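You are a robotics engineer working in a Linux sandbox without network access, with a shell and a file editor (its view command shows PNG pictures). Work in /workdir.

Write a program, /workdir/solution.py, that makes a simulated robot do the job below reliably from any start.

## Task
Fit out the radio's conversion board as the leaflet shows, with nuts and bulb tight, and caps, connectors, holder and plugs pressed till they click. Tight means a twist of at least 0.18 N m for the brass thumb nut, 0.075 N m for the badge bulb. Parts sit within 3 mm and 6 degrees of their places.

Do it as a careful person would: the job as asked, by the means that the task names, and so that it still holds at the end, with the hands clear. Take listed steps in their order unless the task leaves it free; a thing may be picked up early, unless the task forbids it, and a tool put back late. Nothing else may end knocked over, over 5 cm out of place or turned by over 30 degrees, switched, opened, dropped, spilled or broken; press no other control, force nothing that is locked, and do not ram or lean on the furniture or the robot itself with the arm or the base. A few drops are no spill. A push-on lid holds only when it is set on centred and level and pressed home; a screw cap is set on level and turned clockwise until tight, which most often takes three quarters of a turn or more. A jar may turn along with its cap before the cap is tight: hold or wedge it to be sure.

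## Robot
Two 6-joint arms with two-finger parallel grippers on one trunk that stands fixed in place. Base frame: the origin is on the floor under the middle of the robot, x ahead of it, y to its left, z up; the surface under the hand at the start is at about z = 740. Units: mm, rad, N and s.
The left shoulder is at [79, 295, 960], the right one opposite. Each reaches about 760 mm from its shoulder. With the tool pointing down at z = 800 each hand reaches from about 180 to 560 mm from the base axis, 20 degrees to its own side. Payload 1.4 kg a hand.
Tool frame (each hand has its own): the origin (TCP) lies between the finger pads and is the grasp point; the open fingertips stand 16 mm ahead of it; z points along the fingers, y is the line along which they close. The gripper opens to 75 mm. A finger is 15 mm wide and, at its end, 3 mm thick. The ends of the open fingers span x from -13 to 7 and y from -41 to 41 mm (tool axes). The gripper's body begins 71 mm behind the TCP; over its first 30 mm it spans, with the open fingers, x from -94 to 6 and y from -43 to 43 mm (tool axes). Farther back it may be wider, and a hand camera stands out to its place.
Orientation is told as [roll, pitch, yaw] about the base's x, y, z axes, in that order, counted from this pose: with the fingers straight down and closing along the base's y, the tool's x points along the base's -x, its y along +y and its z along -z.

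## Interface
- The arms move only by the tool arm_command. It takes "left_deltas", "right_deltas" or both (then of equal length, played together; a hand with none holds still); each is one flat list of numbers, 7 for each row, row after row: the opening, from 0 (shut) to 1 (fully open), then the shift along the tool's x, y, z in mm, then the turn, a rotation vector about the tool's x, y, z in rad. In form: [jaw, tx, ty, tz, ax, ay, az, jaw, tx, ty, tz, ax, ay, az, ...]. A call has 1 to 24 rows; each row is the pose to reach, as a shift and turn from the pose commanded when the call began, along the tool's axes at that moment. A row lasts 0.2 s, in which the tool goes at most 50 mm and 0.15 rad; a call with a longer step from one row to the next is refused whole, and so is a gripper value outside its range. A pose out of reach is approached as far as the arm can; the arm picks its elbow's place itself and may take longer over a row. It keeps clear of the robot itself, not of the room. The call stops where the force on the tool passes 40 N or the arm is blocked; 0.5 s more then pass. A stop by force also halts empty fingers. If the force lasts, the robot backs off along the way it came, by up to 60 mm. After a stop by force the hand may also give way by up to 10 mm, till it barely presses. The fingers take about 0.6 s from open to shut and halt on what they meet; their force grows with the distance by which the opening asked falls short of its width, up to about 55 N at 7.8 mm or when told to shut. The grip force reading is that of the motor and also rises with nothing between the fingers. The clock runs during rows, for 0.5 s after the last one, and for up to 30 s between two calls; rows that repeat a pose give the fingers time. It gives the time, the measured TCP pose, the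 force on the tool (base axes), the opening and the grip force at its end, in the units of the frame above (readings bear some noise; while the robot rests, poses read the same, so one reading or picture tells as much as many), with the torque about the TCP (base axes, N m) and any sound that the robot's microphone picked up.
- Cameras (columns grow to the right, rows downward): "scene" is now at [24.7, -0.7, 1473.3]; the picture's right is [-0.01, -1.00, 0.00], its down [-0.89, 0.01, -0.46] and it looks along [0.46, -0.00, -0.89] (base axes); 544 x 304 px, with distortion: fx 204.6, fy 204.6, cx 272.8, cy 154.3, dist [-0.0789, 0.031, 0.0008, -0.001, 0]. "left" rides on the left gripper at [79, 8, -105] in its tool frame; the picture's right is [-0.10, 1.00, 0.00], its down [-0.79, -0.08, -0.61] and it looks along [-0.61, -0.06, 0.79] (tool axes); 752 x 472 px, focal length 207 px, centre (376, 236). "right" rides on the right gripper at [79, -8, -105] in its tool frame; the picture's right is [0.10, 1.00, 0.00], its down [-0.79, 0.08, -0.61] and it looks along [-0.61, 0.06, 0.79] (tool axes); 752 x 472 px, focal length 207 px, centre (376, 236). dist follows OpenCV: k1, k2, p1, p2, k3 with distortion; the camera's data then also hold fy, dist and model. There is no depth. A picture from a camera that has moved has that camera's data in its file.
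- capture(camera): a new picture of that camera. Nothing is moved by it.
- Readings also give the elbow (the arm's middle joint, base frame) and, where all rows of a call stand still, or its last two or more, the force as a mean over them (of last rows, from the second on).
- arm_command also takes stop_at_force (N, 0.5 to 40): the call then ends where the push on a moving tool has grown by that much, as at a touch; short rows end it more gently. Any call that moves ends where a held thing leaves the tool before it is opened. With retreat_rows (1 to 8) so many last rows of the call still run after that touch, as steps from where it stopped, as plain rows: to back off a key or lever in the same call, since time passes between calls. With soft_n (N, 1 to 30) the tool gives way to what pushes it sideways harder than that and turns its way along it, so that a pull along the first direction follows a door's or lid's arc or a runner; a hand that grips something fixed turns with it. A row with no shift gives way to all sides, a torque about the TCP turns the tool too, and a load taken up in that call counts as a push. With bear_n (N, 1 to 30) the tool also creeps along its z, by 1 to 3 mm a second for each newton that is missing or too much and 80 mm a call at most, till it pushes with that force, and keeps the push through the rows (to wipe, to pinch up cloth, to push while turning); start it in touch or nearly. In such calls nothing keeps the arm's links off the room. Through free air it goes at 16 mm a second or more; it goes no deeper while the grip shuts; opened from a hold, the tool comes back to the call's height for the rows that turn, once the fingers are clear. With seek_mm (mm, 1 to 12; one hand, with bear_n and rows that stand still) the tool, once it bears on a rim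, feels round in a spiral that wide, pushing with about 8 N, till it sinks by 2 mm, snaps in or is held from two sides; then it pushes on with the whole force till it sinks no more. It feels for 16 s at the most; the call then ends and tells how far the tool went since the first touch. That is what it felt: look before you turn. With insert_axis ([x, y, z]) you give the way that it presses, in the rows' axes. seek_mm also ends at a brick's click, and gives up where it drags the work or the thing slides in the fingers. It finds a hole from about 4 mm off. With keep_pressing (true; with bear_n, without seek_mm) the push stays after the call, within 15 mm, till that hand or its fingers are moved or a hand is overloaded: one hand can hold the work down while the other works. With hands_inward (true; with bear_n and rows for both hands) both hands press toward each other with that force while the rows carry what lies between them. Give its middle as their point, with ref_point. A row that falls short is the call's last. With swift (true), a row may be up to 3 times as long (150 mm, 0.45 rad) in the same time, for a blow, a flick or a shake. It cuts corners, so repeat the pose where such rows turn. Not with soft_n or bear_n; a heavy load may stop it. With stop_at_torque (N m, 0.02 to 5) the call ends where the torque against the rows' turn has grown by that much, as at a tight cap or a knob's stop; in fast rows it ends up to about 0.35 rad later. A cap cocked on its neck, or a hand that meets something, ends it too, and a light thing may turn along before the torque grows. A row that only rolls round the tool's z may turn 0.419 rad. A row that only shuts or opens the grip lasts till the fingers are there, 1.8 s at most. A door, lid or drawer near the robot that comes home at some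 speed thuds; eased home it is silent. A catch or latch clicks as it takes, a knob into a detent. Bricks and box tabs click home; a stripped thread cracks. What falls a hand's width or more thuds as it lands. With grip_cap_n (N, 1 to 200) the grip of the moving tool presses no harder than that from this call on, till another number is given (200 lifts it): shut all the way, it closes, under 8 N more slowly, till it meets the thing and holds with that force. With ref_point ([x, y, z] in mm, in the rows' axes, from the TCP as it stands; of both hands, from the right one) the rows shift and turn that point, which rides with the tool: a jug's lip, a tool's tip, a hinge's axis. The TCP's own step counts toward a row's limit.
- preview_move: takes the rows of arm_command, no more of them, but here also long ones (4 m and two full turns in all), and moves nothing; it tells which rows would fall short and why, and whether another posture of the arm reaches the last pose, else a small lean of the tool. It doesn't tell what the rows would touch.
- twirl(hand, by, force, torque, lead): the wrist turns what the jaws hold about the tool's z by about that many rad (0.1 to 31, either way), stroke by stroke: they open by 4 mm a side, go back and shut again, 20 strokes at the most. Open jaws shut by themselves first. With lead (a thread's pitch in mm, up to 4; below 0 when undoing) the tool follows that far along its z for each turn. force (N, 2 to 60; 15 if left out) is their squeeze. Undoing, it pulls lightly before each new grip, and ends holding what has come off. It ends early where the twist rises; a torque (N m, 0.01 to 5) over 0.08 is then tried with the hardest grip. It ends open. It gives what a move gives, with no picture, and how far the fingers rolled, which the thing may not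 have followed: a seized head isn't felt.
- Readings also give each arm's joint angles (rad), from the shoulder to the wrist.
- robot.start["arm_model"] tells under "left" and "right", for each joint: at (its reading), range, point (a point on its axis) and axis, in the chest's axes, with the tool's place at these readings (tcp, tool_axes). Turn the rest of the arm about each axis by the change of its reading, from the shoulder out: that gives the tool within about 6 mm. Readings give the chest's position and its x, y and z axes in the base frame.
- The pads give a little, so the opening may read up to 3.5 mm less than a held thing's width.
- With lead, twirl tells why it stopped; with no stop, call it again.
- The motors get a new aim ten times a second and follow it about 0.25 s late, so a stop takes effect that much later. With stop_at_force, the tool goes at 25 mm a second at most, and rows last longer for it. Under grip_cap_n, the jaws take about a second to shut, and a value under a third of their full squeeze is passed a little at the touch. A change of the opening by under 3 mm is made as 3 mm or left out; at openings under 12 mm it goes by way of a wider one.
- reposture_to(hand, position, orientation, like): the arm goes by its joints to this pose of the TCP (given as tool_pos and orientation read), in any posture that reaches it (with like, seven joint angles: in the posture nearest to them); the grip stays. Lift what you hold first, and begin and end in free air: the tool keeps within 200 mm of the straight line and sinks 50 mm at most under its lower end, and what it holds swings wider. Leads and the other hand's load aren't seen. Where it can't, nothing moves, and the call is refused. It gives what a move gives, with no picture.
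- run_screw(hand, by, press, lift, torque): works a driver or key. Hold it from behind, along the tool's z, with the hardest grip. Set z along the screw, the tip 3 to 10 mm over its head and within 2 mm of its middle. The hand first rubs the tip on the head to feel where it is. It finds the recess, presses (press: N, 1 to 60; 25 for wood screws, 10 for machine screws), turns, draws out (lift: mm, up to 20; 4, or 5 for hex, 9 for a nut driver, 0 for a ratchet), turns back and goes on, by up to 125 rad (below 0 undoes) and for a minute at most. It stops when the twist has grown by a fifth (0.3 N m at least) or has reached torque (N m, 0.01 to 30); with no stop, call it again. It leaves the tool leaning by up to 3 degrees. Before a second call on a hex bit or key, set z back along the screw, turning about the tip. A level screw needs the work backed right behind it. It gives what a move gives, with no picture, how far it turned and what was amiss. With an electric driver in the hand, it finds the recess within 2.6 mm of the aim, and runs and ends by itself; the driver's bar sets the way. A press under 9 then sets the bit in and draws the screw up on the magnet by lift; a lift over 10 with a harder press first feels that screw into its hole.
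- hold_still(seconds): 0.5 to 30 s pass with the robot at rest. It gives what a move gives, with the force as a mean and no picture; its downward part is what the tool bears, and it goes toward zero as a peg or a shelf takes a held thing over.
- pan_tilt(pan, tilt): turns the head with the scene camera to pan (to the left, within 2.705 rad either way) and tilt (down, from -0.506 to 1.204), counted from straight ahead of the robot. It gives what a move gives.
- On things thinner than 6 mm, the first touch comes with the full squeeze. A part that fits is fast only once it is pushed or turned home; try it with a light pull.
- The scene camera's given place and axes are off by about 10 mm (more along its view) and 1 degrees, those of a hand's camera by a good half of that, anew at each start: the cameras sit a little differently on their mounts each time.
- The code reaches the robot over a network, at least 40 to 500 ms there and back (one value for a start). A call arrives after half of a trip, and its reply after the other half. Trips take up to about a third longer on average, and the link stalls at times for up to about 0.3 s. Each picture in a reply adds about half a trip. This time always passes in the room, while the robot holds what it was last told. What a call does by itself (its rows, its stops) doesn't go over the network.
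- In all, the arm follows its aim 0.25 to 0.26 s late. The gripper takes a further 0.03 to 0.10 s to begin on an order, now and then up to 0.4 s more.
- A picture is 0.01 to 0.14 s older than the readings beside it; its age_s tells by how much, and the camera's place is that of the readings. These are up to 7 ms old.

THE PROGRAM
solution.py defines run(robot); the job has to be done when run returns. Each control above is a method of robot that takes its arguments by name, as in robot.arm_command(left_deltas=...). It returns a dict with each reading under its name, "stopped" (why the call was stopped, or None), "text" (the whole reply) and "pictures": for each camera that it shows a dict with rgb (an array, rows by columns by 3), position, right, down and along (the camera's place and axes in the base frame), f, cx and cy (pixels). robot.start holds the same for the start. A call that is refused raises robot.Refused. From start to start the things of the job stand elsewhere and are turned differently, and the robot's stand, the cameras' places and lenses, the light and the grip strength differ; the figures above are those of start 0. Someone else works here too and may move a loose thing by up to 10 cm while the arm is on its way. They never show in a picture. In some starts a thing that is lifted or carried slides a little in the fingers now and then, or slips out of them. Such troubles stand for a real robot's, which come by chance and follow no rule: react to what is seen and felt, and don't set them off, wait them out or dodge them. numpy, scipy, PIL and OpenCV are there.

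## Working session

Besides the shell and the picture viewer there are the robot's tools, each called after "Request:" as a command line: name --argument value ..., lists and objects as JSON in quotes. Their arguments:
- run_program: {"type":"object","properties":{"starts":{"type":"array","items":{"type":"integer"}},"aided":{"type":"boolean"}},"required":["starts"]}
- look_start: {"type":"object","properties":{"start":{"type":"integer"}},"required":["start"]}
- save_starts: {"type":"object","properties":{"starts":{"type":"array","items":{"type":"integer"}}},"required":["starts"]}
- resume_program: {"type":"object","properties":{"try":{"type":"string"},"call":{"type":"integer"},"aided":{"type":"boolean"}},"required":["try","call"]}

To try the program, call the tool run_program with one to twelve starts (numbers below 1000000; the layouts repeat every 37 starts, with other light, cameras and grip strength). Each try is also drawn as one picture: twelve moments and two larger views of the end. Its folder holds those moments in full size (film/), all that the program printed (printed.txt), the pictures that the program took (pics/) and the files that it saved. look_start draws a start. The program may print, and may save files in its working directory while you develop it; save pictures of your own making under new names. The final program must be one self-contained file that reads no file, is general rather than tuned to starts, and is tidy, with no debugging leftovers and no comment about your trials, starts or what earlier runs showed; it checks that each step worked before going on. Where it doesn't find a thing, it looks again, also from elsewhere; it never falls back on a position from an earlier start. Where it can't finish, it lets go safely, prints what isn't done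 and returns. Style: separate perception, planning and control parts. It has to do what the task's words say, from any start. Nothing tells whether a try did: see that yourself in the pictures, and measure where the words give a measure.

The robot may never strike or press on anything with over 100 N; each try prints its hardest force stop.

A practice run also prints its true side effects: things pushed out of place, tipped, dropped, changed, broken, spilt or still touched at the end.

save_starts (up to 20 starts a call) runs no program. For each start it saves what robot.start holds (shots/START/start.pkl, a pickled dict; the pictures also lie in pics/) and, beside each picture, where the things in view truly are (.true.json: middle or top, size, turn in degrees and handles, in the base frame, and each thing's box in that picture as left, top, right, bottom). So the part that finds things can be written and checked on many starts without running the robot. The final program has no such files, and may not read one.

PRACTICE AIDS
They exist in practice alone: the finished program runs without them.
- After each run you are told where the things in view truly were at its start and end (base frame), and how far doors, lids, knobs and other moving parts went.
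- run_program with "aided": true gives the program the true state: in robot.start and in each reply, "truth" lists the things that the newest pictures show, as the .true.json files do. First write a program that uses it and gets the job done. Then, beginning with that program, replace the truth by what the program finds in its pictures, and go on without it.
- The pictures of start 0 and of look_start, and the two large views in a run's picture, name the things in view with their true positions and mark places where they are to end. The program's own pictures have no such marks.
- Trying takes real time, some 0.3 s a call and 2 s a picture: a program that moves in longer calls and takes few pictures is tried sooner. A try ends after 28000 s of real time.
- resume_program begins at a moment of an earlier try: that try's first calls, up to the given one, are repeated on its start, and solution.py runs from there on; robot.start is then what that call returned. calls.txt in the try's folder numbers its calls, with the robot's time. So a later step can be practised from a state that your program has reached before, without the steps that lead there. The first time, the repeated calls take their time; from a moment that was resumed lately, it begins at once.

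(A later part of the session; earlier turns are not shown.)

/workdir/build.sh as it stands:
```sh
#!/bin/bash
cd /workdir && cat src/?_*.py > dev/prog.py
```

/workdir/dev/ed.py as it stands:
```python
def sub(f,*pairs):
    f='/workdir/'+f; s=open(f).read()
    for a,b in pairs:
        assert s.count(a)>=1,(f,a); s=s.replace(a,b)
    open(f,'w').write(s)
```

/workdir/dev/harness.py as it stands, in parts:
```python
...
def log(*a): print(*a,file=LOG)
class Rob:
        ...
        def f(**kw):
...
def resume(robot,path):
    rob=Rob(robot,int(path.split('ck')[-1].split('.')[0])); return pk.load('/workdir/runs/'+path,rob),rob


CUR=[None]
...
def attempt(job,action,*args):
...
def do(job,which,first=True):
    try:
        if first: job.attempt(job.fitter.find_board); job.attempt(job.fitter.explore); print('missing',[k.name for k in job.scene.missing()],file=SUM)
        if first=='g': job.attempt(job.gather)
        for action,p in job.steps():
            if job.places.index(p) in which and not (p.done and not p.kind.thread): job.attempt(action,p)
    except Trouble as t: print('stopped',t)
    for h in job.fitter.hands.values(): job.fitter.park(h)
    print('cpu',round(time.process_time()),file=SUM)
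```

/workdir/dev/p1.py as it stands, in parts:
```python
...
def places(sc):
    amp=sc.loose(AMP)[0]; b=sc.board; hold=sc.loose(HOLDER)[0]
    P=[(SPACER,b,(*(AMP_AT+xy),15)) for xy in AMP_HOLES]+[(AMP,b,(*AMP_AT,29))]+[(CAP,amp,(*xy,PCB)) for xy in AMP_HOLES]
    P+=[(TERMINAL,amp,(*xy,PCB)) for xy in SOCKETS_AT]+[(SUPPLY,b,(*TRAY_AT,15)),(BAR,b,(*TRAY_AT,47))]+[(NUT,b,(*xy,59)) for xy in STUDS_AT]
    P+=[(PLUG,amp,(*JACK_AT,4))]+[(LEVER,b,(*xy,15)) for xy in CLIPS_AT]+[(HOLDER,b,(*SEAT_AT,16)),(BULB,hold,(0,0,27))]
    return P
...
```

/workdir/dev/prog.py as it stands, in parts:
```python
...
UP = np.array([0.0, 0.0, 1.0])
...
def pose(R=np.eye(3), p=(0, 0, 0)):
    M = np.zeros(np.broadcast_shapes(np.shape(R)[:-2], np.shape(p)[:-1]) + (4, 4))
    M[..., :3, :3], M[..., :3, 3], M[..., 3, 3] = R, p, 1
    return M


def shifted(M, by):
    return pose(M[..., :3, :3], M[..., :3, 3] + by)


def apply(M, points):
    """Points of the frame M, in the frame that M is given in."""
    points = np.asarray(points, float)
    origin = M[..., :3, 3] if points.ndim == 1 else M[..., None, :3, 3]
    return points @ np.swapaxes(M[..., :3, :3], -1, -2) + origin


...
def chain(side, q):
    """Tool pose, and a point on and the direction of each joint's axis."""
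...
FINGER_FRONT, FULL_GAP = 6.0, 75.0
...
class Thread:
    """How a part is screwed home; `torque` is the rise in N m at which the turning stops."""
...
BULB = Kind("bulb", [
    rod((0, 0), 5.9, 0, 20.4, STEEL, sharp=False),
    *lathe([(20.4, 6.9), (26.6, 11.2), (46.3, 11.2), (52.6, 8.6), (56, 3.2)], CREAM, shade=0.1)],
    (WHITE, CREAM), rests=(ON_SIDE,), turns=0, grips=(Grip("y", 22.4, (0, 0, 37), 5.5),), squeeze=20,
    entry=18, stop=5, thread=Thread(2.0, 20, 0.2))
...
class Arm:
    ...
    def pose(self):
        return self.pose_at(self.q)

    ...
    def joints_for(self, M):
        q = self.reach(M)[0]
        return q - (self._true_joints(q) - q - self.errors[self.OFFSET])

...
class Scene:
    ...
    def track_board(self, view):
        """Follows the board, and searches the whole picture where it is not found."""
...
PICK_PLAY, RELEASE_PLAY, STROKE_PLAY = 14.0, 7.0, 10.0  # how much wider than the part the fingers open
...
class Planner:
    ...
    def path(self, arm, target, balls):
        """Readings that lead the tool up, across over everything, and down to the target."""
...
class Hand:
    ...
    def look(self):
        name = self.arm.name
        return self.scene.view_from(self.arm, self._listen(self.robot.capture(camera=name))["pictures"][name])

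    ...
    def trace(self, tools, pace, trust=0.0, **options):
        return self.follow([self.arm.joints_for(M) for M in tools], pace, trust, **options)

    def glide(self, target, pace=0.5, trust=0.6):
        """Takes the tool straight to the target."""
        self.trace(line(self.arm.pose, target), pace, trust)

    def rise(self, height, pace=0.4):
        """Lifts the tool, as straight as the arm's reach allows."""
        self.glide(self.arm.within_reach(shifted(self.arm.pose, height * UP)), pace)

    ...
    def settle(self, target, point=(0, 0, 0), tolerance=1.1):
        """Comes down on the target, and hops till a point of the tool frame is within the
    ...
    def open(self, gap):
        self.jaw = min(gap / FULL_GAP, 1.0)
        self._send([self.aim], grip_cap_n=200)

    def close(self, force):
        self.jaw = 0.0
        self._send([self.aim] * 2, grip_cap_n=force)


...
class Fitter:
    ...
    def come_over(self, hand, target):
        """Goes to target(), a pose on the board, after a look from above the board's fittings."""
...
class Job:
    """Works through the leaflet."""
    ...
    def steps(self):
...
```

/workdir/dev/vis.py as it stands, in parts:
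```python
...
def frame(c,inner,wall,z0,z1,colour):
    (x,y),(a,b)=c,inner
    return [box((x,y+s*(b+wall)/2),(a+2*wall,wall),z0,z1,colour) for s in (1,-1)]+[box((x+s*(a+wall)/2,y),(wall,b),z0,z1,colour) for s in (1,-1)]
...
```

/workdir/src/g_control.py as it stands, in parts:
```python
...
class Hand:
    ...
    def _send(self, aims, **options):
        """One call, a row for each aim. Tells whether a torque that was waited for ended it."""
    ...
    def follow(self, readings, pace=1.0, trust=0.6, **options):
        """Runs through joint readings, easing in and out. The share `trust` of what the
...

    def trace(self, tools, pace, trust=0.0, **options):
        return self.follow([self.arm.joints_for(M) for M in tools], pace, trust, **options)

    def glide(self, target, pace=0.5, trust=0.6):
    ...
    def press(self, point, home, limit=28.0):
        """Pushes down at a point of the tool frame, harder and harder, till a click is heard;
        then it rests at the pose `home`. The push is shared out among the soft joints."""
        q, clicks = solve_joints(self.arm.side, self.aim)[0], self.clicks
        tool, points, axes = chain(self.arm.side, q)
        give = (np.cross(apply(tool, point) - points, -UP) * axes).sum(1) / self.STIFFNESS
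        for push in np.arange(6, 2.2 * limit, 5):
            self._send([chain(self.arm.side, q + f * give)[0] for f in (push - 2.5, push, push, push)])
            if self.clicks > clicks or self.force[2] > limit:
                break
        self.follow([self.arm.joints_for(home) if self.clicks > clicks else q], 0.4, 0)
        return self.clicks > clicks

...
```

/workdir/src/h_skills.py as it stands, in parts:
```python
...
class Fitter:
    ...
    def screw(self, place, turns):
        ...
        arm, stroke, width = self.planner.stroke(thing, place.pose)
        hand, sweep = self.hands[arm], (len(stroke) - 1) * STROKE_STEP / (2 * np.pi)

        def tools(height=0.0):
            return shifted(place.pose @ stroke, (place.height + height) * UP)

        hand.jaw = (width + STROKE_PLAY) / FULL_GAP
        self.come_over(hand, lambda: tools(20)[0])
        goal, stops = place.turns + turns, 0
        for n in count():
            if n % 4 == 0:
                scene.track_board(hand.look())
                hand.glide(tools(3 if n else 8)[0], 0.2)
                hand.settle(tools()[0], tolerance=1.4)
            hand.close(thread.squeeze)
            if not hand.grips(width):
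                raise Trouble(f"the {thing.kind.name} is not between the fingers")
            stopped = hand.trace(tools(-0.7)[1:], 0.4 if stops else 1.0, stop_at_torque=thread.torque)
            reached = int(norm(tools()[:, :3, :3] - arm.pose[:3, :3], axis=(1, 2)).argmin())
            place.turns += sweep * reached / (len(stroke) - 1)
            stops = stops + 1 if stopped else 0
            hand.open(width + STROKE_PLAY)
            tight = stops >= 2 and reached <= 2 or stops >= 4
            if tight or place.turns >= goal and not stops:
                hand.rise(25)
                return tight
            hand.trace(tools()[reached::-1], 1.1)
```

```bash
cd /workdir && grep -n "TRY\|TRUTH\|SCREWED\|screw<<module><_run_code 21" runs/028_start74/log.txt | cut -c1-230 | head -90
```

```text
1:TRY 12 0.3
12:182 337s r screw<<module><_run_code 21 [521.3  -8.1 837.9] F [-6.8 -6.7 -1.7] M [ 0.   -0.05  0.02] gap 20.6 13.8 stops so far: 1, the hardest at 43 N
15:   TRUTH {'name': 'conversion board', 'centre': [476.0, 76.0, 778.0], 'yaw': -93.0, 'tilt': 0, 'foot_top_z': [740.0, 815.0]}
18:187 351s r screw<<module><_run_code 21 [517.8  -7.3 832.6] F [ 5.5  2.5 -0.6] M [0.01 0.05 0.11] gap 20.6 13.3 stops so far: 1, the hardest at 43 N
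21:   TRUTH {'name': 'conversion board', 'centre': [473.0, 74.0, 778.0], 'yaw': -94.0, 'tilt': 0, 'foot_top_z': [740.0, 815.0]}
24:192 365s r screw<<module><_run_code 21 [518.6 -10.9 833.6] F [-6.  -7.1 -0.9] M [-0.06  0.03  0.04] gap 20.6 14.4 stops so far: 1, the hardest at 43 N
27:   TRUTH {'name': 'conversion board', 'centre': [473.0, 74.0, 778.0], 'yaw': -94.0, 'tilt': 0, 'foot_top_z': [740.0, 815.0]}
30:197 378s r screw<<module><_run_code 21 [518.6 -11.9 832.1] F [-6.5 -8.2 -1. ] M [-0.02 -0.01  0.08] gap 20.5 12.9 stops so far: 1, the hardest at 43 N
33:   TRUTH {'name': 'conversion board', 'centre': [472.0, 73.0, 778.0], 'yaw': -95.0, 'tilt': 0, 'foot_top_z': [740.0, 815.0]}
43:207 399s r screw<<module><_run_code 21 [516.2  -9.8 832.1] F [-7.2 -7.7 -0.3] M [ 0.05 -0.01  0.06] gap 21.0 11.5 stops so far: 1, the hardest at 43 N
46:   TRUTH {'name': 'conversion board', 'centre': [472.0, 73.0, 778.0], 'yaw': -95.0, 'tilt': 0, 'foot_top_z': [740.0, 815.0]}
49:212 414s r screw<<module><_run_code 21 [513.3 -10.  829.2] F [-8.3 -7.6 -0.4] M [0.03 0.02 0.16] gap 20.6 14.7 stops so far: 1, the hardest at 43 N
52:   TRUTH {'name': 'conversion board', 'centre': [471.0, 73.0, 778.0], 'yaw': -95.0, 'tilt': 0, 'foot_top_z': [740.0, 815.0]}
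55:217 429s r screw<<module><_run_code 21 [513.7 -10.  829.1] F [-7.1 -6.5  0.4] M [ 0.05 -0.03  0.14] gap 20.6 9.2 stops so far: 1, the hardest at 43 N
58:   TRUTH {'name': 'conversion board', 'centre': [470.0, 72.0, 778.0], 'yaw': -95.0, 'tilt': 0, 'foot_top_z': [740.0, 815.0]}
61:222 444s r screw<<module><_run_code 21 [514.   -9.5 829.8] F [-4.8 -4.8  1.5] M [0.02 0.04 0.12] gap 20.6 9.3 stops so far: 1, the hardest at 43 N
64:   TRUTH {'name': 'conversion board', 'centre': [470.0, 72.0, 778.0], 'yaw': -95.0, 'tilt': 0, 'foot_top_z': [740.0, 815.0]}
71:229 461s r screw<<module><_run_code 21 [510.8 -10.5 830.6] F [-4.7 -5.5  0. ] M [ 0.02 -0.03  0.19] gap 20.6 12.6 stops so far: 1, the hardest at 43 N
74:   TRUTH {'name': 'conversion board', 'centre': [470.0, 72.0, 778.0], 'yaw': -96.0, 'tilt': 0, 'foot_top_z': [740.0, 815.0]}
76:   SCREWED False 3.38
77:TRY 20 0.3
89:241 484s r screw<<module><_run_code 21 [510.5 -11.4 828.8] F [8.7 5.1 1.4] M [-0.02  0.05  0.13] gap 20.8 16.1 stops so far: 1, the hardest at 43 N
92:   TRUTH {'name': 'conversion board', 'centre': [469.0, 72.0, 778.0], 'yaw': -96.0, 'tilt': 0, 'foot_top_z': [740.0, 815.0]}
93:   TRUTH {'name': 'badge lamp holder', 'centre': [510.0, -19.0, 780.0], 'yaw': 52.0, 'tilt': 1, 'foot_top_z': [757.0, 802.0]}
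95:   SCREWED False 3.75
96:TRY 30 0.3
109:254 509s r screw<<module><_run_code 21 [509.7 -12.6 830.6] F [-5.6 -5.4 -0.6] M [-0.01  0.    0.14] gap 20.4 26.4 stops so far: 1, the hardest at 43 N
112:   TRUTH {'name': 'conversion board', 'centre': [469.0, 72.0, 778.0], 'yaw': -96.0, 'tilt': 0, 'foot_top_z': [740.0, 815.0]}
114:   SCREWED False 4.12
115:TRY 45 0.3
130:269 537s r screw<<module><_run_code 21 [507.6 -15.1 829.3] F [-5.6 -4.9  0.3] M [0.03 0.01 0.16] gap 20.6 43.7 stops so far: 1, the hardest at 43 N
133:   TRUTH {'name': 'conversion board', 'centre': [467.0, 71.0, 778.0], 'yaw': -97.0, 'tilt': 0, 'foot_top_z': [740.0, 815.0]}
134:   TRUTH {'name': 'badge lamp holder', 'centre': [506.0, -21.0, 780.0], 'yaw': 145.0, 'tilt': 1, 'foot_top_z': [758.0, 803.0]}
136:   SCREWED False 4.5
```

```bash
cd /workdir && ls runs/028_start74/*.pkl 2>/dev/null; cat > solution.py <<'E'
import sys; sys.path.insert(0,'/workdir/dev')
from harness import *
def run(robot):
    job,rob=resume(robot,'025_start74/ck174.pkl'); p=job.places[19]; CUR[0]=p; f=job.fitter; scene=job.scene
    BULB.thread=Thread(2,20,0.3)
    arm,stroke,width=job.planner.stroke(p.part,p.pose); hand=f.hands[arm]
    def tools(h=0.): return shifted(p.pose@stroke,(p.height+h)*UP)
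    hand.jaw=(width+STROKE_PLAY)/FULL_GAP
    f.come_over(hand,lambda: tools(20)[0])
    for down in (0.7,8,0.7,8,0.7,0.7,0.7,0.7,8,14,0.7,8,14):
        scene.track_board(hand.look())
        hand.glide(tools(3)[0],0.2); hand.settle(tools()[0],tolerance=1.4)
        hand.close(35); ms=[];fs=[]
        for a in range(0,18,3):
            hand.trace(tools(-down)[a+1:a+4],1.0); ms.append(hand.moment[2]); fs.append(hand.force[2])
        p.turns+=0.375
        hand.trace(tools(0)[-1:],1.0)
        hand.open(width+STROKE_PLAY)
        log('DOWN',down,np.array(ms),np.mean(ms).round(3),np.array(fs), scene.board.pose[:2,3])
        hand.trace(tools()[::-1],1.1)
    hand.rise(30)
E
```

```text
(no output)
```

Request:
resume_program --try "025_start74" --call 174

```text
start 74: the program ran to its end; ended at 652 s after 182 calls; force stops 0; side effects: none; picture: runs/029_start74/film.png
truly, at the start (base frame, mm): conversion board middle [476.0, 76.0, 778.0], turned -93.0 degrees; red amplifier module middle [549.0, -168.0, 751.0], turned 16.0 degrees; white spacer middle [516.0, -88.0, 747.0], turned 147.0 degrees; white spacer middle [591.0, -93.0, 747.0], turned -108.0 degrees; white spacer middle [610.0, 142.0, 747.0], turned 158.0 degrees; white spacer middle [439.0, -207.0, 747.0], turned -79.0 degrees; black power supply middle [542.0, 311.0, 756.0], turned 31.0 degrees; wooden clamp bar middle [300.0, 186.0, 746.0], turned -160.0 degrees; black post cap middle [442.0, -302.0, 746.0], turned -131.0 degrees; black post cap middle [299.0, -71.0, 746.0], turned 76.0 degrees; black post cap middle [486.0, -254.0, 746.0], turned -111.0 degrees; black post cap middle [341.0, -93.0, 746.0], turned -155.0 degrees; green terminal block middle [288.0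, -139.0, 746.0], turned 174.0 degrees; green terminal block middle [610.0, -39.0, 746.0], turned -128.0 degrees; brass thumb nut middle [308.0, 108.0, 747.0], turned 12.0 degrees; brass thumb nut middle [414.0, 280.0, 747.0], turned -105.0 degrees
truly, at the end (base frame, mm): conversion board middle [466.0, 71.0, 778.0], turned -97.0 degrees; red amplifier module middle [549.0, -168.0, 751.0], turned 16.0 degrees; white spacer middle [516.0, -88.0, 747.0], turned 147.0 degrees; white spacer middle [610.0, 142.0, 747.0], turned 158.0 degrees; black power supply middle [542.0, 311.0, 756.0], turned 31.0 degrees; wooden clamp bar middle [300.0, 186.0, 746.0], turned -160.0 degrees; black post cap middle [299.0, -71.0, 746.0], turned 76.0 degrees; black post cap middle [341.0, -93.0, 746.0], turned -155.0 degrees; green terminal block middle [288.0, -139.0, 746.0], turned 174.0 degrees; green terminal block middle [610.0, -39.0, 746.0], turned -128.0 degrees; brass thumb nut middle [308.0, 108.0, 747.0], turned 12.0 degrees; brass thumb nut middle [414.0, 280.0, 747.0], turned -105.0 degrees; green lever connector middle [402.0, -22.0, 762.0], turned -97.0 degrees; green lever connector middle [409.0, 34.0, 762.0], turned 83.0 degrees; badge lamp holder middle [506.0, -22.0, 779.0], turned -18.0 degrees; badge bulb middle [507.0, -23.0, 811.0], turned -77.0 degrees
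```

```bash
cd /workdir && grep -n "DOWN\|heard" runs/029_start74/log.txt | cut -c1-230 | head -40
```

```text
20:DOWN 0.7 [0.09 0.05 0.09 0.03 0.09 0.06] 0.068 [ 4.4  3.9  1.7  0.3 -0.4  0.9] [477.38  72.92]
38:DOWN 8 [0.06 0.05 0.08 0.1  0.02 0.06] 0.062 [5.7 6.5 7.4 4.1 2.4 0.6] [477.39  72.79]
54:DOWN 0.7 [0.04 0.08 0.07 0.05 0.06 0.04] 0.057 [ 1.4 -1.8 -0.1 -1.4 -2.4 -0.1] [477.21  73.3 ]
69:DOWN 8 [0.07 0.09 0.05 0.04 0.07 0.07] 0.065 [11.1  9.7  9.4  5.9  6.6  5.2] [474.71  71.62]
85:DOWN 0.7 [0.05 0.07 0.09 0.04 0.05 0.09] 0.065 [4.2 1.9 3.9 3.7 2.  1.5] [474.58  71.7 ]
102:DOWN 0.7 [0.07 0.14 0.12 0.13 0.09 0.09] 0.107 [ 0.6 -2.8 -0.9  0.3 -1.5 -0.5] [474.58  71.7 ]
117:DOWN 0.7 [0.12 0.18 0.16 0.17 0.16 0.09] 0.147 [ 1.9  0.6 -0.2  1.1  0.8  0.5] [471.84  70.49]
131:DOWN 0.7 [0.14 0.17 0.18 0.11 0.16 0.14] 0.15 [3.8 2.3 0.6 0.7 0.7 1.3] [471.27  69.92]
147:DOWN 8 [0.15 0.16 0.21 0.19 0.14 0.13] 0.163 [8.7 9.3 6.8 6.7 5.3 4.5] [471.14  69.61]
161:DOWN 14 [0.18 0.19 0.15 0.18 0.2  0.27] 0.195 [17.2 17.8 19.1 16.1 16.2 16.1] [470.81  69.29]
177:DOWN 0.7 [0.15 0.18 0.19 0.11 0.16 0.14] 0.155 [ 2.3  1.   3.3 -0.1 -0.4 -0.1] [470.58  69.04]
195:DOWN 8 [0.23 0.17 0.19 0.2  0.18 0.23] 0.2 [10.1 10.3 12.8 13.   8.4  6.9] [470.45  68.84]
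211:DOWN 14 [0.19 0.2  0.25 0.24 0.19 0.21] 0.213 [17.9 19.8 18.9 18.2 14.4 14.1] [470.31  68.74]
```

```bash
cd /workdir && sed -n 192,333p src/b_models.py; cat dev/ed.py
```

```text
    which then lies `depth` ahead of the TCP."""
    axis: str
    width: float
    point: tuple
    depth: float


@dataclass(frozen=True)
class Thread:
    """How a part is screwed home; `torque` is the rise in N m at which the turning stops."""
    pitch: float
    squeeze: float
    torque: float


UPRIGHT, UPSIDE_DOWN, ON_SIDE = np.eye(3), rot("x", np.pi), rot("y", np.pi / 2)
ON_BACK, ON_FACE, ON_OTHER_SIDE = rot("x", -np.pi / 2), rot("x", np.pi / 2), rot("y", -np.pi / 2)


@dataclass(eq=False)
class Kind:
    """A kind of thing. Its frame stands at the middle of its foot, as it is fitted."""
    name: str
    solids: list
    palette: tuple = ()         # the colours by which it is spotted
    count: int = 1
    rests: tuple = (UPRIGHT,)   # the ways in which it can lie, the usual one first
    turns: int = 1              # how often it looks the same in a turn about z; 0 if round
    grips: tuple = ()
    squeeze: float = 40.0
    entry: float = 0.0          # how deep it goes into its place
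    stop: float = 0.0           # how far over its seat it rests till it is pressed or screwed
    capture: float = 2.0        # from how far aside it still slides in
    clicks: bool = False
    thread: Thread = None
    self_righting: float = 0.0  # the lean from which it safely settles upright
    lean: float = 0.0           # how far it may lean about its x when it is let go in its place
    tilt_cost: float = 0.3      # how much a tool tilted by 45 degrees hampers fitting it

    def __post_init__(self):
        self.corners = np.vstack([s.corners for s in self.solids])
        self.low, self.high = self.corners.min(0), self.corners.max(0)
        self.middle = (self.low + self.high) / 2
        self.radius = norm(self.corners - self.middle, axis=1).max()

    @property
    def hull(self):
        """Points that fill its bounding box."""
        ticks = [np.linspace(a, b, int((b - a) / 16) + 2) for a, b in zip(self.low, self.high)]
        return np.stack(np.meshgrid(*ticks), -1).reshape(-1, 3)

    def resting(self, R, xy, floor=TABLE):
        """The pose with axes R and the middle over xy, touching the floor."""
        middle, lowest = R @ self.middle, (R[..., 2, :] @ self.corners.T).min(-1)
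        return pose(R, (np.asarray(xy) @ np.eye(2, 3) - middle) * (1, 1, 0)
                    + np.multiply.outer(floor - lowest, UP))


BOARD_TOP, POST_TOP, STUD_TOP, PCB = 15.0, 41.0, 75.0, 1.6
AMP_AT, TRAY_AT, SEAT_AT = np.array([-62.65, -44.9]), np.array([-58.5, 52.5]), (86, 50.5)
CLIPS_AT, STUDS_AT = [(44, -52), (100, -52)], [TRAY_AT + (0, y) for y in (34, -34)]
AMP_HOLES = [(x, y) for y in (32, -32) for x in (-49, 49)]
SOCKETS_AT, JACK_AT = [(-18, -27), (18, -27)], (-42, 0)

OPEN_FINGERS = Kind("open fingers", finger(1, FULL_GAP) + finger(-1, FULL_GAP))
BOARD = Kind("board", [
    block((0, 0), (260, 190), 3, BOARD_TOP, MDF),
    *[rod(AMP_AT + xy, 1.8, BOARD_TOP, POST_TOP, WHITE) for xy in AMP_HOLES],
    *[rod(xy, 2.7, BOARD_TOP, STUD_TOP, STEEL, sharp=False) for xy in STUDS_AT],
    *fence(TRAY_AT, (112.8, 44.7), 4.1, BOARD_TOP, 22, (165, 120, 72), 2, shade=0.5),
    *[s for xy in CLIPS_AT for s in fence(xy, (30.9, 20.8), 3, BOARD_TOP, 20.2, (135, 128, 122), 1.2, shade=0.6)],
    rod(SEAT_AT, 18, BOARD_TOP, 27, WHITE), hole(SEAT_AT, 9.1, 27, (100, 85, 65))])
LEAFLET = Kind("leaflet", [
    Prism([(x, y, z) for x, z in outline for y in (-212, 212)], colour, sharp=sharp, shade=0.1)
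    for outline, colour, sharp in ((((0, 0), (0, 4), (75, 124), (76, 122)), WHITE, True),
                                   (((75, 124), (76, 122), (170, 276), (171, 274)), WHITE, False),
                                   (((2, 0), (171, 272), (175, 0)), MDF, False))])
STAND = Kind("stand", [
    block((0, 0), (40, 100), 0, 17, WOOD),
    hole((0, 27), 9.75, 17, (120, 90, 55)), hole((0, -27), 7.5, 17, (120, 90, 55))], (WOOD,))
SPACER = Kind("spacer", [
    rod((0, 0), 6, 0, 14, WHITE), *[hole((0, 0), 2.3, z, (90, 85, 75)) for z in (0, 14)]],
    (WHITE, CREAM), count=4, rests=(UPRIGHT, ON_SIDE), turns=0, grips=(Grip("y", 12, (0, 0, 8), 9),),
    entry=26, self_righting=25 * DEG)
AMP = Kind("amplifier", [
    block((0, 0), (110, 76), 0, PCB, RED), *[hole(xy, 2.45, PCB, MAT) for xy in AMP_HOLES],
    block((0, 9), (38, 26), PCB, 23, (16, 14, 12)), block((46, 0), (15.4, 28.5), PCB, 2.1, BLUE),
    rod(JACK_AT, 7, PCB, 13, BLACK), hole(JACK_AT, 3.5, 13, (8, 6, 6)),
    *[s for xy in SOCKETS_AT for s in fence(xy, (15.6, 10.6), 2.25, PCB, 8.8, GREEN, 1, shade=0.6)],
    *[rod((x, y), 4, PCB, 9.7, STEEL) for x in (-27, 27) for y in (-11, 24.3)]],
    (RED, BLACK, GREEN, BLUE), grips=(Grip("y", 26, (0, 9, 15), 6), Grip("x", 38, (0, 7, 17), 8)), squeeze=50, entry=12)
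CAP = Kind("cap", [
    *lathe([(0, 5.9), (13.1, 5.9), (15, 4)], BLACK, shade=0.6), hole((0, 0), 2.7, 0, (22, 20, 18))],
    (BLACK,), count=4, rests=(ON_SIDE, UPRIGHT, UPSIDE_DOWN), turns=0, grips=(Grip("y", 12, (0, 0, 7.5), 9.5),),
    squeeze=55, entry=10.4, stop=1.5, clicks=True, self_righting=25 * DEG)
TERMINAL = Kind("terminal block", [
    block((0, 0), (15.2, 10.2), 0, 7, GREEN), block((0, 0), (17, 13), 7, 22, GREEN),
    *[block((x, -6.5), (4, 0.1), 10, 15, (35, 50, 25)) for x in (-4, 4)],
    *[hole((x, 0), 2.5, 22, STEEL) for x in (-4, 4)]],
    (GREEN,), count=2, rests=(ON_BACK, ON_FACE, UPRIGHT, ON_SIDE, ON_OTHER_SIDE, UPSIDE_DOWN),
    grips=(Grip("x", 17, (0, 0, 15), 9), Grip("y", 13, (0, 0, 15), 9)),
    squeeze=55, entry=7, stop=6, capture=1.5, clicks=True, self_righting=10 * DEG, tilt_cost=0.8)
SUPPLY = Kind("power supply", [
    Prism(slab((0, 0), (110, 43), 3, 29) + slab((0, 0), (104, 37), 0, 32), BLACK),
    block((-60, 0), (10, 7.5), 13, 20.5, BLACK),
    *[block(xy, size, 32, 32.1, PRINT, sharp=False) for xy, size in (((32, -1), (24, 7.5)), ((-18, 10), (57, 4)))]],
    (BLACK,), grips=tuple(Grip("y", 43, (x, 0, 21), 3) for x in (0, -17, 17, -28, 28)), squeeze=55, entry=5.6,
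    lean=15 * DEG)
BAR = Kind("clamp bar", [
    block((0, 0), (22, 90), 0, 12, WOOD),
    *[hole((0, y), 3.65, z, (60, 50, 35)) for y in (-34, 34) for z in (0, 12)]],
    (WOOD,), rests=(UPRIGHT, ON_SIDE), turns=2, grips=(Grip("x", 22, (0, 0, 6.5), 9.5),), entry=28)
NUT = Kind("thumb nut", [
    *lathe([(0, 7.7), (7, 7.7), (7, 13), (15, 13)], BRASS, shade=0.55, glint=GLINTING_BRASS),
    *[hole((0, 0), 3.1, z, (30, 25, 10)) for z in (0, 15)]],
    (BRASS, GLINTING_BRASS), count=2, rests=(UPRIGHT, UPSIDE_DOWN), turns=0, grips=(Grip("y", 26, (0, 0, 11), 8),),
    entry=16, stop=5.5, thread=Thread(1.0, 50, 0.4))
PLUG = Kind("plug", [
    rod((0, 0), 2.75, 0, 9, STEEL, sharp=False),
    *lathe([(9, 5.8), (30.5, 5.8), (30.5, 4.2), (40.5, 2.4)], BLACK)],
    (BLACK,), rests=(ON_SIDE,), turns=0, grips=(Grip("y", 11.6, (0, 0, 21), 9.5),),
    squeeze=55, entry=9, stop=8, clicks=True)
LEVER = Kind("lever connector", [
    block((0, 0), (30, 20), 0, 12.5, DARK_GREEN),
    *[block((5.67 * i, 0), (4.3, 16.3), 12.5, 14, WHITE) for i in range(-2, 3)]],
    (DARK_GREEN, PALE_GREEN, WHITE), count=2, rests=(UPRIGHT, ON_BACK, ON_SIDE, UPSIDE_DOWN), turns=2,
    grips=(Grip("y", 20, (0, 0, 11.5), 10), Grip("x", 30, (0, 0, 11.5), 10)),
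    squeeze=55, entry=5, stop=4, capture=1.5, clicks=True)
HOLDER = Kind("lamp holder", [
    *lathe([(0, 9), (11, 9), (11, 13.1), (45.3, 13.1)], WHITE, shade=0.3),
    hole((0, 0), 6.3, 45.3, (140, 125, 110))],
    (WHITE, CREAM), rests=(ON_SIDE, UPRIGHT, UPSIDE_DOWN), turns=0, grips=(Grip("y", 26, (0, 0, 30), 4),),
    squeeze=55, entry=11.5, stop=10, clicks=True, self_righting=8 * DEG)
BULB = Kind("bulb", [
    rod((0, 0), 5.9, 0, 20.4, STEEL, sharp=False),
    *lathe([(20.4, 6.9), (26.6, 11.2), (46.3, 11.2), (52.6, 8.6), (56, 3.2)], CREAM, shade=0.1)],
    (WHITE, CREAM), rests=(ON_SIDE,), turns=0, grips=(Grip("y", 22.4, (0, 0, 37), 5.5),), squeeze=20,
    entry=18, stop=5, thread=Thread(2.0, 20, 0.2))

LOOSE_KINDS = (AMP, SUPPLY, STAND, BAR, LEVER, BULB, HOLDER, NUT, TERMINAL, PLUG, SPACER, CAP)


def sub(f,*pairs):
    f='/workdir/'+f; s=open(f).read()
    for a,b in pairs:
        assert s.count(a)>=1,(f,a); s=s.replace(a,b)
    open(f,'w').write(s)
```

```bash
cd /workdir && cat > /tmp/e.py <<'E'
import sys; sys.path.insert(0,'/workdir/dev')
from ed import sub
sub('src/b_models.py',
('''    """How a part is screwed home; `torque` is the rise in N m at which the turning stops."""
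    pitch: float
    squeeze: float
    torque: float
''','''    """How a part is screwed home."""
    pitch: float
    squeeze: float
    tight: float    # the twist that counts as tight, with a margin
    limit: float    # the rise of the twist at which a stroke is stopped
    push: float     # on the last turn, so that what the part is screwed into doesn't turn along
'''),
('Thread(1.0, 50, 0.4)','Thread(1.0, 50, 0.35, 0.4, 0)'),('Thread(2.0, 20, 0.2)','Thread(2.0, 35, 0.1, 0.25, 22)'))
sub('src/g_control.py',
('''    def trace(self, tools, pace, trust=0.0, **options):
        return self.follow([self.arm.joints_for(M) for M in tools], pace, trust, **options)
''','''    def _pushing(self, q, push, point=(0, 0, 0)):
        """The aim with which the soft joints, held at q, push down at a point of the tool frame."""
        tool, points, axes = chain(self.arm.side, q)
        return q + push * (np.cross(apply(tool, point) - points, -UP) * axes).sum(1) / self.STIFFNESS

    def trace(self, tools, pace, trust=0.0, push=0.0, **options):
        return self.follow([self._pushing(self.arm.joints_for(M), push) for M in tools], pace, trust, **options)
'''),
('''then it rests at the pose `home`. The push is shared out among the soft joints."""''','''then it rests at the pose `home`."""'''),
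('''        tool, points, axes = chain(self.arm.side, q)
        give = (np.cross(apply(tool, point) - points, -UP) * axes).sum(1) / self.STIFFNESS
        for push in np.arange(6, 2.2 * limit, 5):
            self._send([chain(self.arm.side, q + f * give)[0] for f in (push - 2.5, push, push, push)])
''','''        for push in np.arange(6, 2.2 * limit, 5):
            self._send([chain(self.arm.side, self._pushing(q, f, point))[0] for f in (push - 2.5, push, push, push)])
'''))
sub('src/h_skills.py',
('''        goal, stops = place.turns + turns, 0
''','''        goal, firmness, frictions = place.turns + turns, 0, []
'''),
('''            stopped = hand.trace(tools(-0.7)[1:], 0.4 if stops else 1.0, stop_at_torque=thread.torque)
''','''            push = thread.push * (place.height < thread.pitch)
            stopped = hand.trace(tools(-0.7)[1:], 0.4 if firmness else 1.0, push=push, stop_at_torque=thread.limit)
'''),
('''            stops = stops + 1 if stopped else 0
            hand.open(width + STROKE_PLAY)
            tight = stops >= 2 and reached <= 2 or stops >= 4
            if tight or place.turns >= goal and not stops:
                hand.rise(25)
                return tight
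            hand.trace(tools()[reached::-1], 1.1)
''','''            hard = stopped and reached <= 2 or n > 0 and hand.moment[2] - np.mean(frictions) > thread.tight
            firmness = firmness + 1 + hard if stopped or hard else 0
            if push:
                hand.trace(tools()[reached:reached + 1], 0.5)
            hand.open(width + STROKE_PLAY)
            if firmness >= 3 or place.turns >= goal and not firmness:
                hand.rise(25)
                return firmness >= 3
            hand.trace(tools()[reached::-1], 1.1)
            frictions.append(np.clip(-hand.moment[2], 0, 0.1))
'''))
E
python /tmp/e.py && ./build.sh && cat > solution.py <<'E'
import sys; sys.path.insert(0,'/workdir/dev')
from harness import *
def run(robot): do(Job(Rob(robot)), range(20), 'g')
E
python -c "
import sys; sys.path.insert(0,'dev'); import prog; print('ok')"
```

```text
ok
```

```bash
cd /workdir && cat > /tmp/e.py <<'E'
import sys; sys.path.insert(0,'/workdir/dev')
from ed import sub
sub('dev/harness.py',
('''        if first=='g': job.attempt(job.gather)
        for action,p in job.steps():
            if job.places.index(p) in which and not (p.done and not p.kind.thread): job.attempt(action,p)
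''','''        if first=='g':
            with suppress(Trouble): job.attempt(job.gather)
        dep={4:[0,1,2,3],5:[4],6:[4],7:[4],8:[4],9:[4],10:[4],12:[11],13:[12],14:[12],15:[4,11],19:[18]}; bad=set()
        for action,p in job.steps():
            i=job.places.index(p)
            if i in bad or bad&set(dep.get(i,[])): bad.add(i); continue
            if i in which and not (p.done and not p.kind.thread):
                try: job.attempt(action,p)
                except Trouble as t: print('FAILED',i,t); print('FAILED',i,file=SUM); bad.add(i)
'''),
("    print('cpu',round(time.process_time()),file=SUM)","    print('cpu',round(time.process_time()),'calls',job.fitter.robot.n,'left',[i for i,p in enumerate(job.places) if not p.done],file=SUM)"))
E
python /tmp/e.py; df -h /workdir | tail -1; du -sh runs; free -m
```

```text
/dev/vda        252G  4.0G   78G   5% /
2.1G	runs
               total        used        free      shared  buff/cache   available
Mem:            3984         334        3617          13         263        3650
Swap:              0           0           0
```

Request:
run_program --starts '[0,1,2,3,4,5]'

```text
start 0: the program ran to its end; ended at 1922 s after 1128 calls; force stops 0; side effects: none; picture: runs/030_start0/film.png
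truly, at the start (base frame, mm): conversion board middle [476.0, 76.0, 778.0], turned -93.0 degrees; red amplifier module middle [549.0, -167.0, 751.0], turned 16.0 degrees; white spacer middle [516.0, -88.0, 747.0], turned 147.0 degrees; white spacer middle [610.0, 142.0, 747.0], turned 158.0 degrees; white spacer middle [439.0, -207.0, 747.0], turned -79.0 degrees; black power supply middle [541.0, 311.0, 756.0], turned 31.0 degrees; wooden clamp bar middle [300.0, 186.0, 746.0], turned -160.0 degrees; black post cap middle [442.0, -302.0, 746.0], turned -131.0 degrees; black post cap middle [299.0, -71.0, 746.0], turned 76.0 degrees; black post cap middle [486.0, -254.0, 746.0], turned -111.0 degrees; black post cap middle [341.0, -92.0, 746.0], turned -155.0 degrees; green terminal block middle [288.0, -139.0, 746.0], turned 174.0 degrees; green terminal block middle [610.0, -39.0, 746.0], turned -128.0 degrees; brass thumb nut middle [308.0, 108.0, 747.0], turned 12.0 degrees; brass thumb nut middle [414.0, 281.0, 747.0], turned -105.0 degrees; green lever connector middle [386.0, 399.0, 747.0], turned 0.0 degrees
truly, at the end (base frame, mm): conversion board middle [475.0, 75.0, 778.0], turned -92.0 degrees; red amplifier module middle [434.0, 138.0, 780.0], turned -92.0 degrees; white spacer middle [463.0, 89.0, 762.0], turned 26.0 degrees; white spacer middle [399.0, 91.0, 762.0], turned -176.0 degrees; black power supply middle [530.0, 136.0, 771.0], turned -92.0 degrees; wooden clamp bar middle [530.0, 131.0, 793.0], turned -92.0 degrees; black post cap middle [399.0, 91.0, 778.0], turned -137.0 degrees; black post cap middle [463.0, 89.0, 778.0], turned -38.0 degrees; black post cap middle [403.0, 189.0, 778.0], turned -139.0 degrees; black post cap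 middle [467.0, 187.0, 778.0], turned -46.0 degrees; green terminal block middle [406.0, 121.0, 782.0], turned -92.0 degrees; green terminal block middle [407.0, 157.0, 782.0], turned 88.0 degrees; brass thumb nut middle [495.0, 132.0, 806.0], turned 154.0 degrees; brass thumb nut middle [563.0, 130.0, 806.0], turned -138.0 degrees; green lever connector middle [421.0, 33.0, 762.0], turned -92.0 degrees; green lever connector middle [419.0, -23.0, 762.0], turned 88.0 degrees

start 1: the program ran to its end; ended at 2200 s after 1526 calls; force stops 0; side effects: none; picture: runs/030_start1/film.png
truly, at the start (base frame, mm): conversion board middle [569.0, 34.0, 778.0], turned -89.0 degrees; red amplifier module middle [636.0, -179.0, 751.0], turned -80.0 degrees; white spacer middle [394.0, -225.0, 747.0], turned -48.0 degrees; white spacer middle [646.0, -331.0, 747.0], turned -163.0 degrees; white spacer middle [448.0, -179.0, 747.0], turned -62.0 degrees; white spacer middle [485.0, -363.0, 747.0], turned 74.0 degrees; black power supply middle [568.0, 251.0, 756.0], turned 132.0 degrees; wooden clamp bar middle [441.0, 408.0, 746.0], turned -151.0 degrees; black post cap middle [514.0, -170.0, 746.0], turned -27.0 degrees; black post cap middle [523.0, -237.0, 746.0], turned 89.0 degrees; black post cap middle [524.0, -291.0, 746.0], turned 164.0 degrees; green terminal block middle [605.0, -368.0, 746.0], turned -16.0 degrees; green terminal block middle [467.0, -241.0, 746.0], turned 80.0 degrees; brass thumb nut middle [722.0, 373.0, 747.0], turned -151.0 degrees; brass thumb nut middle [392.0, 202.0, 747.0], turned 50.0 degrees; green lever connector middle [434.0, 113.0, 747.0], turned -170.0 degrees
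truly, at the end (base frame, mm): conversion board middle [568.0, -77.0, 778.0], turned -75.0 degrees; red amplifier module middle [509.0, -28.0, 780.0], turned -75.0 degrees; white spacer middle [554.0, -68.0, 762.0], turned 14.0 degrees; white spacer middle [492.0, -84.0, 762.0], turned 126.0 degrees; black power supply middle [602.0, -3.0, 771.0], turned -75.0 degrees; wooden clamp bar middle [441.0, 408.0, 746.0], turned -151.0 degrees; black post cap middle [553.0, -68.0, 778.0], turned -132.0 degrees; black post cap middle [492.0, -84.0, 778.0], turned -164.0 degrees; green terminal block middle [488.0, -53.0, 782.0], turned 105.0 degrees; green terminal block middle [479.0, -18.0, 782.0], turned -76.0 degrees; brass thumb nut middle [722.0, 373.0, 747.0], turned -151.0 degrees; brass thumb nut middle [392.0, 202.0, 747.0], turned 50.0 degrees; green lever connector middle [530.0, -133.0, 762.0], turned -74.0 degrees; green lever connector middle [544.0, -187.0, 762.0], turned 104.0 degrees; badge lamp holder middle [639.0, -147.0, 779.0], turned 117.0 degrees; badge bulb middle [639.0, -147.0, 810.0], turned 159.0 degrees
FAILED 8 no cap is to be found
FAILED 12 the place of the clamp bar is out of reach

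start 2: the program ran to its end; ended at 1375 s after 841 calls; force stops 0; side effects: none; picture: runs/030_start2/film.png
truly, at the start (base frame, mm): conversion board middle [507.0, 99.0, 778.0], turned -91.0 degrees; red amplifier module middle [617.0, -139.0, 751.0], turned -87.0 degrees; white spacer middle [421.0, -234.0, 747.0], turned 134.0 degrees; white spacer middle [439.0, -360.0, 747.0], turned 123.0 degrees; white spacer middle [499.0, -309.0, 747.0], turned -22.0 degrees; black power supply middle [653.0, 339.0, 756.0], turned -91.0 degrees; wooden clamp bar middle [430.0, 295.0, 746.0], turned 81.0 degrees; black post cap middle [477.0, -145.0, 746.0], turned -44.0 degrees; black post cap middle [445.0, -65.0, 746.0], turned -15.0 degrees; black post cap middle [512.0, -78.0, 746.0], turned -13.0 degrees; green terminal block middle [484.0, -253.0, 746.0], turned 80.0 degrees; green terminal block middle [332.0, -247.0, 746.0], turned 106.0 degrees; brass thumb nut middle [644.0, 120.0, 747.0], turned 120.0 degrees; brass thumb nut middle [357.0, 186.0, 747.0], turned -179.0 degrees; green lever connector middle [338.0, 341.0, 747.0], turned -123.0 degrees; green lever connector middle [566.0, 293.0, 747.0], turned -159.0 degrees
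truly, at the end (base frame, mm): conversion board middle [505.0, 98.0, 778.0], turned -92.0 degrees; red amplifier module middle [464.0, 162.0, 780.0], turned -92.0 degrees; white spacer middle [494.0, 111.0, 762.0], turned 161.0 degrees; white spacer middle [429.0, 114.0, 762.0], turned -46.0 degrees; black power supply middle [559.0, 159.0, 771.0], turned -91.0 degrees; wooden clamp bar middle [430.0, 294.0, 746.0], turned 82.0 degrees; black post cap middle [497.0, 209.0, 778.0], turned 100.0 degrees; black post cap middle [494.0, 111.0, 778.0], turned 89.0 degrees; green terminal block middle [437.0, 180.0, 782.0], turned 88.0 degrees; green terminal block middle [436.0, 144.0, 782.0], turned -91.0 degrees; brass thumb nut middle [490.0, 372.0, 747.0], turned 75.0 degrees; brass thumb nut middle [357.0, 186.0, 747.0], turned -179.0 degrees; green lever connector middle [450.0, 0.0, 762.0], turned 88.0 degrees; green lever connector middle [452.0, 56.0, 762.0], turned 88.0 degrees; badge lamp holder middle [552.0, 10.0, 779.0], turned 89.0 degrees; badge bulb middle [552.0, 10.0, 810.0], turned -68.0 degrees
FAILED 12 the place of the clamp bar is out of reach

start 3: the program ran to its end; ended at 3403 s after 2331 calls; force stops 0; side effects: none; picture: runs/030_start3/film.png
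truly, at the start (base frame, mm): conversion board middle [518.0, 48.0, 778.0], turned 92.0 degrees; red amplifier module middle [583.0, -270.0, 751.0], turned -9.0 degrees; white spacer middle [384.0, -166.0, 747.0], turned -32.0 degrees; white spacer middle [463.0, -233.0, 747.0], turned 148.0 degrees; white spacer middle [589.0, -178.0, 747.0], turned -143.0 degrees; white spacer middle [406.0, -256.0, 747.0], turned -85.0 degrees; black power supply middle [628.0, 289.0, 756.0], turned -77.0 degrees; wooden clamp bar middle [383.0, 228.0, 746.0], turned 83.0 degrees; black post cap middle [497.0, -405.0, 746.0], turned -150.0 degrees; black post cap middle [529.0, -125.0, 746.0], turned -36.0 degrees; black post cap middle [397.0, -316.0, 746.0], turned -102.0 degrees; green terminal block middle [380.0, -214.0, 746.0], turned 154.0 degrees; green terminal block middle [358.0, -286.0, 746.0], turned -57.0 degrees; brass thumb nut middle [487.0, 247.0, 747.0], turned -102.0 degrees; brass thumb nut middle [383.0, 114.0, 747.0], turned 71.0 degrees; green lever connector middle [372.0, 305.0, 747.0], turned -141.0 degrees
truly, at the end (base frame, mm): conversion board middle [519.0, 46.0, 778.0], turned 93.0 degrees; red amplifier module middle [566.0, -13.0, 780.0], turned 93.0 degrees; white spacer middle [533.0, 34.0, 762.0], turned -45.0 degrees; white spacer middle [601.0, -61.0, 762.0], turned 165.0 degrees; white spacer middle [537.0, -63.0, 762.0], turned -125.0 degrees; black power supply middle [470.0, -18.0, 771.0], turned 92.0 degrees; wooden clamp bar middle [471.0, -14.0, 793.0], turned 92.0 degrees; black post cap middle [601.0, -61.0, 778.0], turned -38.0 degrees; black post cap middle [450.0, -252.0, 746.0], turned -179.0 degrees; black post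 cap middle [532.0, 34.0, 778.0], turned 137.0 degrees; green terminal block middle [593.0, 7.0, 783.0], turned -87.0 degrees; green terminal block middle [365.0, -296.0, 751.0], turned -10.0 degrees; brass thumb nut middle [504.0, -12.0, 806.0], turned -59.0 degrees; brass thumb nut middle [436.0, -16.0, 806.0], turned 56.0 degrees; green lever connector middle [566.0, 149.0, 762.0], turned -87.0 degrees; green lever connector middle [569.0, 93.0, 762.0], turned -86.0 degrees
FAILED 5 the cap does not go in
FAILED 9 the terminal block cannot be set in as it is held
FAILED 15 there is no room for the plug

start 4: the program ran to its end; ended at 2309 s after 1241 calls; force stops 0; side effects: none; picture: runs/030_start4/film.png
truly, at the start (base frame, mm): conversion board middle [562.0, 125.0, 778.0], turned -92.0 degrees; red amplifier module middle [716.0, -184.0, 751.0], turned 92.0 degrees; white spacer middle [429.0, 172.0, 747.0], turned -111.0 degrees; white spacer middle [480.0, -222.0, 747.0], turned -7.0 degrees; white spacer middle [485.0, -59.0, 747.0], turned 171.0 degrees; black power supply middle [678.0, 337.0, 756.0], turned -108.0 degrees; wooden clamp bar middle [453.0, 396.0, 746.0], turned -133.0 degrees; black post cap middle [417.0, -36.0, 746.0], turned -80.0 degrees; black post cap middle [445.0, -220.0, 746.0], turned 41.0 degrees; black post cap middle [436.0, -167.0, 746.0], turned 68.0 degrees; black post cap middle [407.0, -95.0, 746.0], turned -7.0 degrees; green terminal block middle [523.0, -261.0, 746.0], turned -23.0 degrees; green terminal block middle [378.0, 105.0, 746.0], turned 101.0 degrees; brass thumb nut middle [706.0, 182.0, 747.0], turned -130.0 degrees; brass thumb nut middle [409.0, 220.0, 747.0],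 turned -114.0 degrees; green lever connector middle [528.0, 542.0, 747.0], turned -59.0 degrees
truly, at the end (base frame, mm): conversion board middle [500.0, 86.0, 778.0], turned -63.0 degrees; red amplifier module middle [432.0, 122.0, 780.0], turned -63.0 degrees; white spacer middle [484.0, 93.0, 762.0], turned 5.0 degrees; black power supply middle [518.0, 165.0, 771.0], turned -64.0 degrees; wooden clamp bar middle [519.0, 162.0, 793.0], turned -63.0 degrees; black post cap middle [483.0, 92.0, 778.0], turned -47.0 degrees; green terminal block middle [416.0, 93.0, 782.0], turned 117.0 degrees; green terminal block middle [400.0, 125.0, 782.0], turned 117.0 degrees; brass thumb nut middle [550.0, 177.0, 806.0], turned 87.0 degrees; brass thumb nut middle [489.0, 146.0, 806.0], turned 30.0 degrees; green lever connector middle [499.0, -26.0, 762.0], turned -63.0 degrees; green lever connector middle [474.0, 23.0, 762.0], turned -63.0 degrees; badge lamp holder middle [584.0, 33.0, 779.0], turned 112.0 degrees; badge bulb middle [584.0, 32.0, 810.0], turned 25.0 degrees; brown test plug middle [408.0, -544.0, 746.0], turned 0.0 degrees; brown test lead middle [425.0, -458.0, 743.0]

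start 5: the program ran to its end; ended at 1486 s after 971 calls; force stops 0; side effects: none; picture: runs/030_start5/film.png
truly, at the start (base frame, mm): conversion board middle [475.0, -20.0, 778.0], turned -90.0 degrees; red amplifier module middle [423.0, -431.0, 751.0], turned 86.0 degrees; white spacer middle [500.0, -227.0, 747.0], turned 137.0 degrees; white spacer middle [603.0, -141.0, 747.0], turned 140.0 degrees; white spacer middle [353.0, -358.0, 747.0], turned 109.0 degrees; white spacer middle [325.0, -230.0, 747.0], turned -125.0 degrees; black power supply middle [638.0, 276.0, 756.0], turned 79.0 degrees; wooden clamp bar middle [547.0, 179.0, 746.0], turned -78.0 degrees; black post cap middle [394.0, -248.0, 746.0], turned -152.0 degrees; black post cap middle [456.0, -216.0, 746.0], turned 95.0 degrees; black post cap middle [399.0, -213.0, 746.0], turned 160.0 degrees; green terminal block middle [306.0, -392.0, 746.0], turned -88.0 degrees; green terminal block middle [505.0, -175.0, 746.0], turned 1.0 degrees; brass thumb nut middle [511.0, 233.0, 747.0], turned -166.0 degrees; brass thumb nut middle [272.0, 68.0, 747.0], turned 112.0 degrees; green lever connector middle [420.0, 208.0, 747.0], turned 112.0 degrees
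truly, at the end (base frame, mm): conversion board middle [473.0, -21.0, 778.0], turned -90.0 degrees; red amplifier module middle [429.0, 41.0, 780.0], turned -90.0 degrees; black power supply middle [468.0, 372.0, 762.0], turned -32.0 degrees; wooden clamp bar middle [547.0, 179.0, 746.0], turned -78.0 degrees; black post cap middle [397.0, -9.0, 780.0], turned 30.0 degrees; black post cap middle [461.0, -8.0, 778.0], turned -108.0 degrees; green terminal block middle [402.0, 23.0, 782.0], turned 90.0 degrees; green terminal block middle [402.0, 59.0, 782.0], turned 90.0 degrees; brass thumb nut middle [511.0, 233.0, 747.0], turned -166.0 degrees; brass thumb nut middle [272.0, 68.0, 747.0], turned 112.0 degrees; green lever connector middle [421.0, -66.0, 762.0], turned 91.0 degrees; green lever connector middle [422.0, -122.0, 762.0], turned 91.0 degrees; badge lamp holder middle [524.0, -107.0, 779.0], turned 119.0 degrees; badge bulb middle [524.0, -107.0, 810.0], turned 119.0 degrees; supply plug middle [487.0, 324.0, 746.0], turned 41.0 degrees; brown test lead middle [325.0, -608.0, 743.0]
FAILED 11 the power supply is not where it was
```

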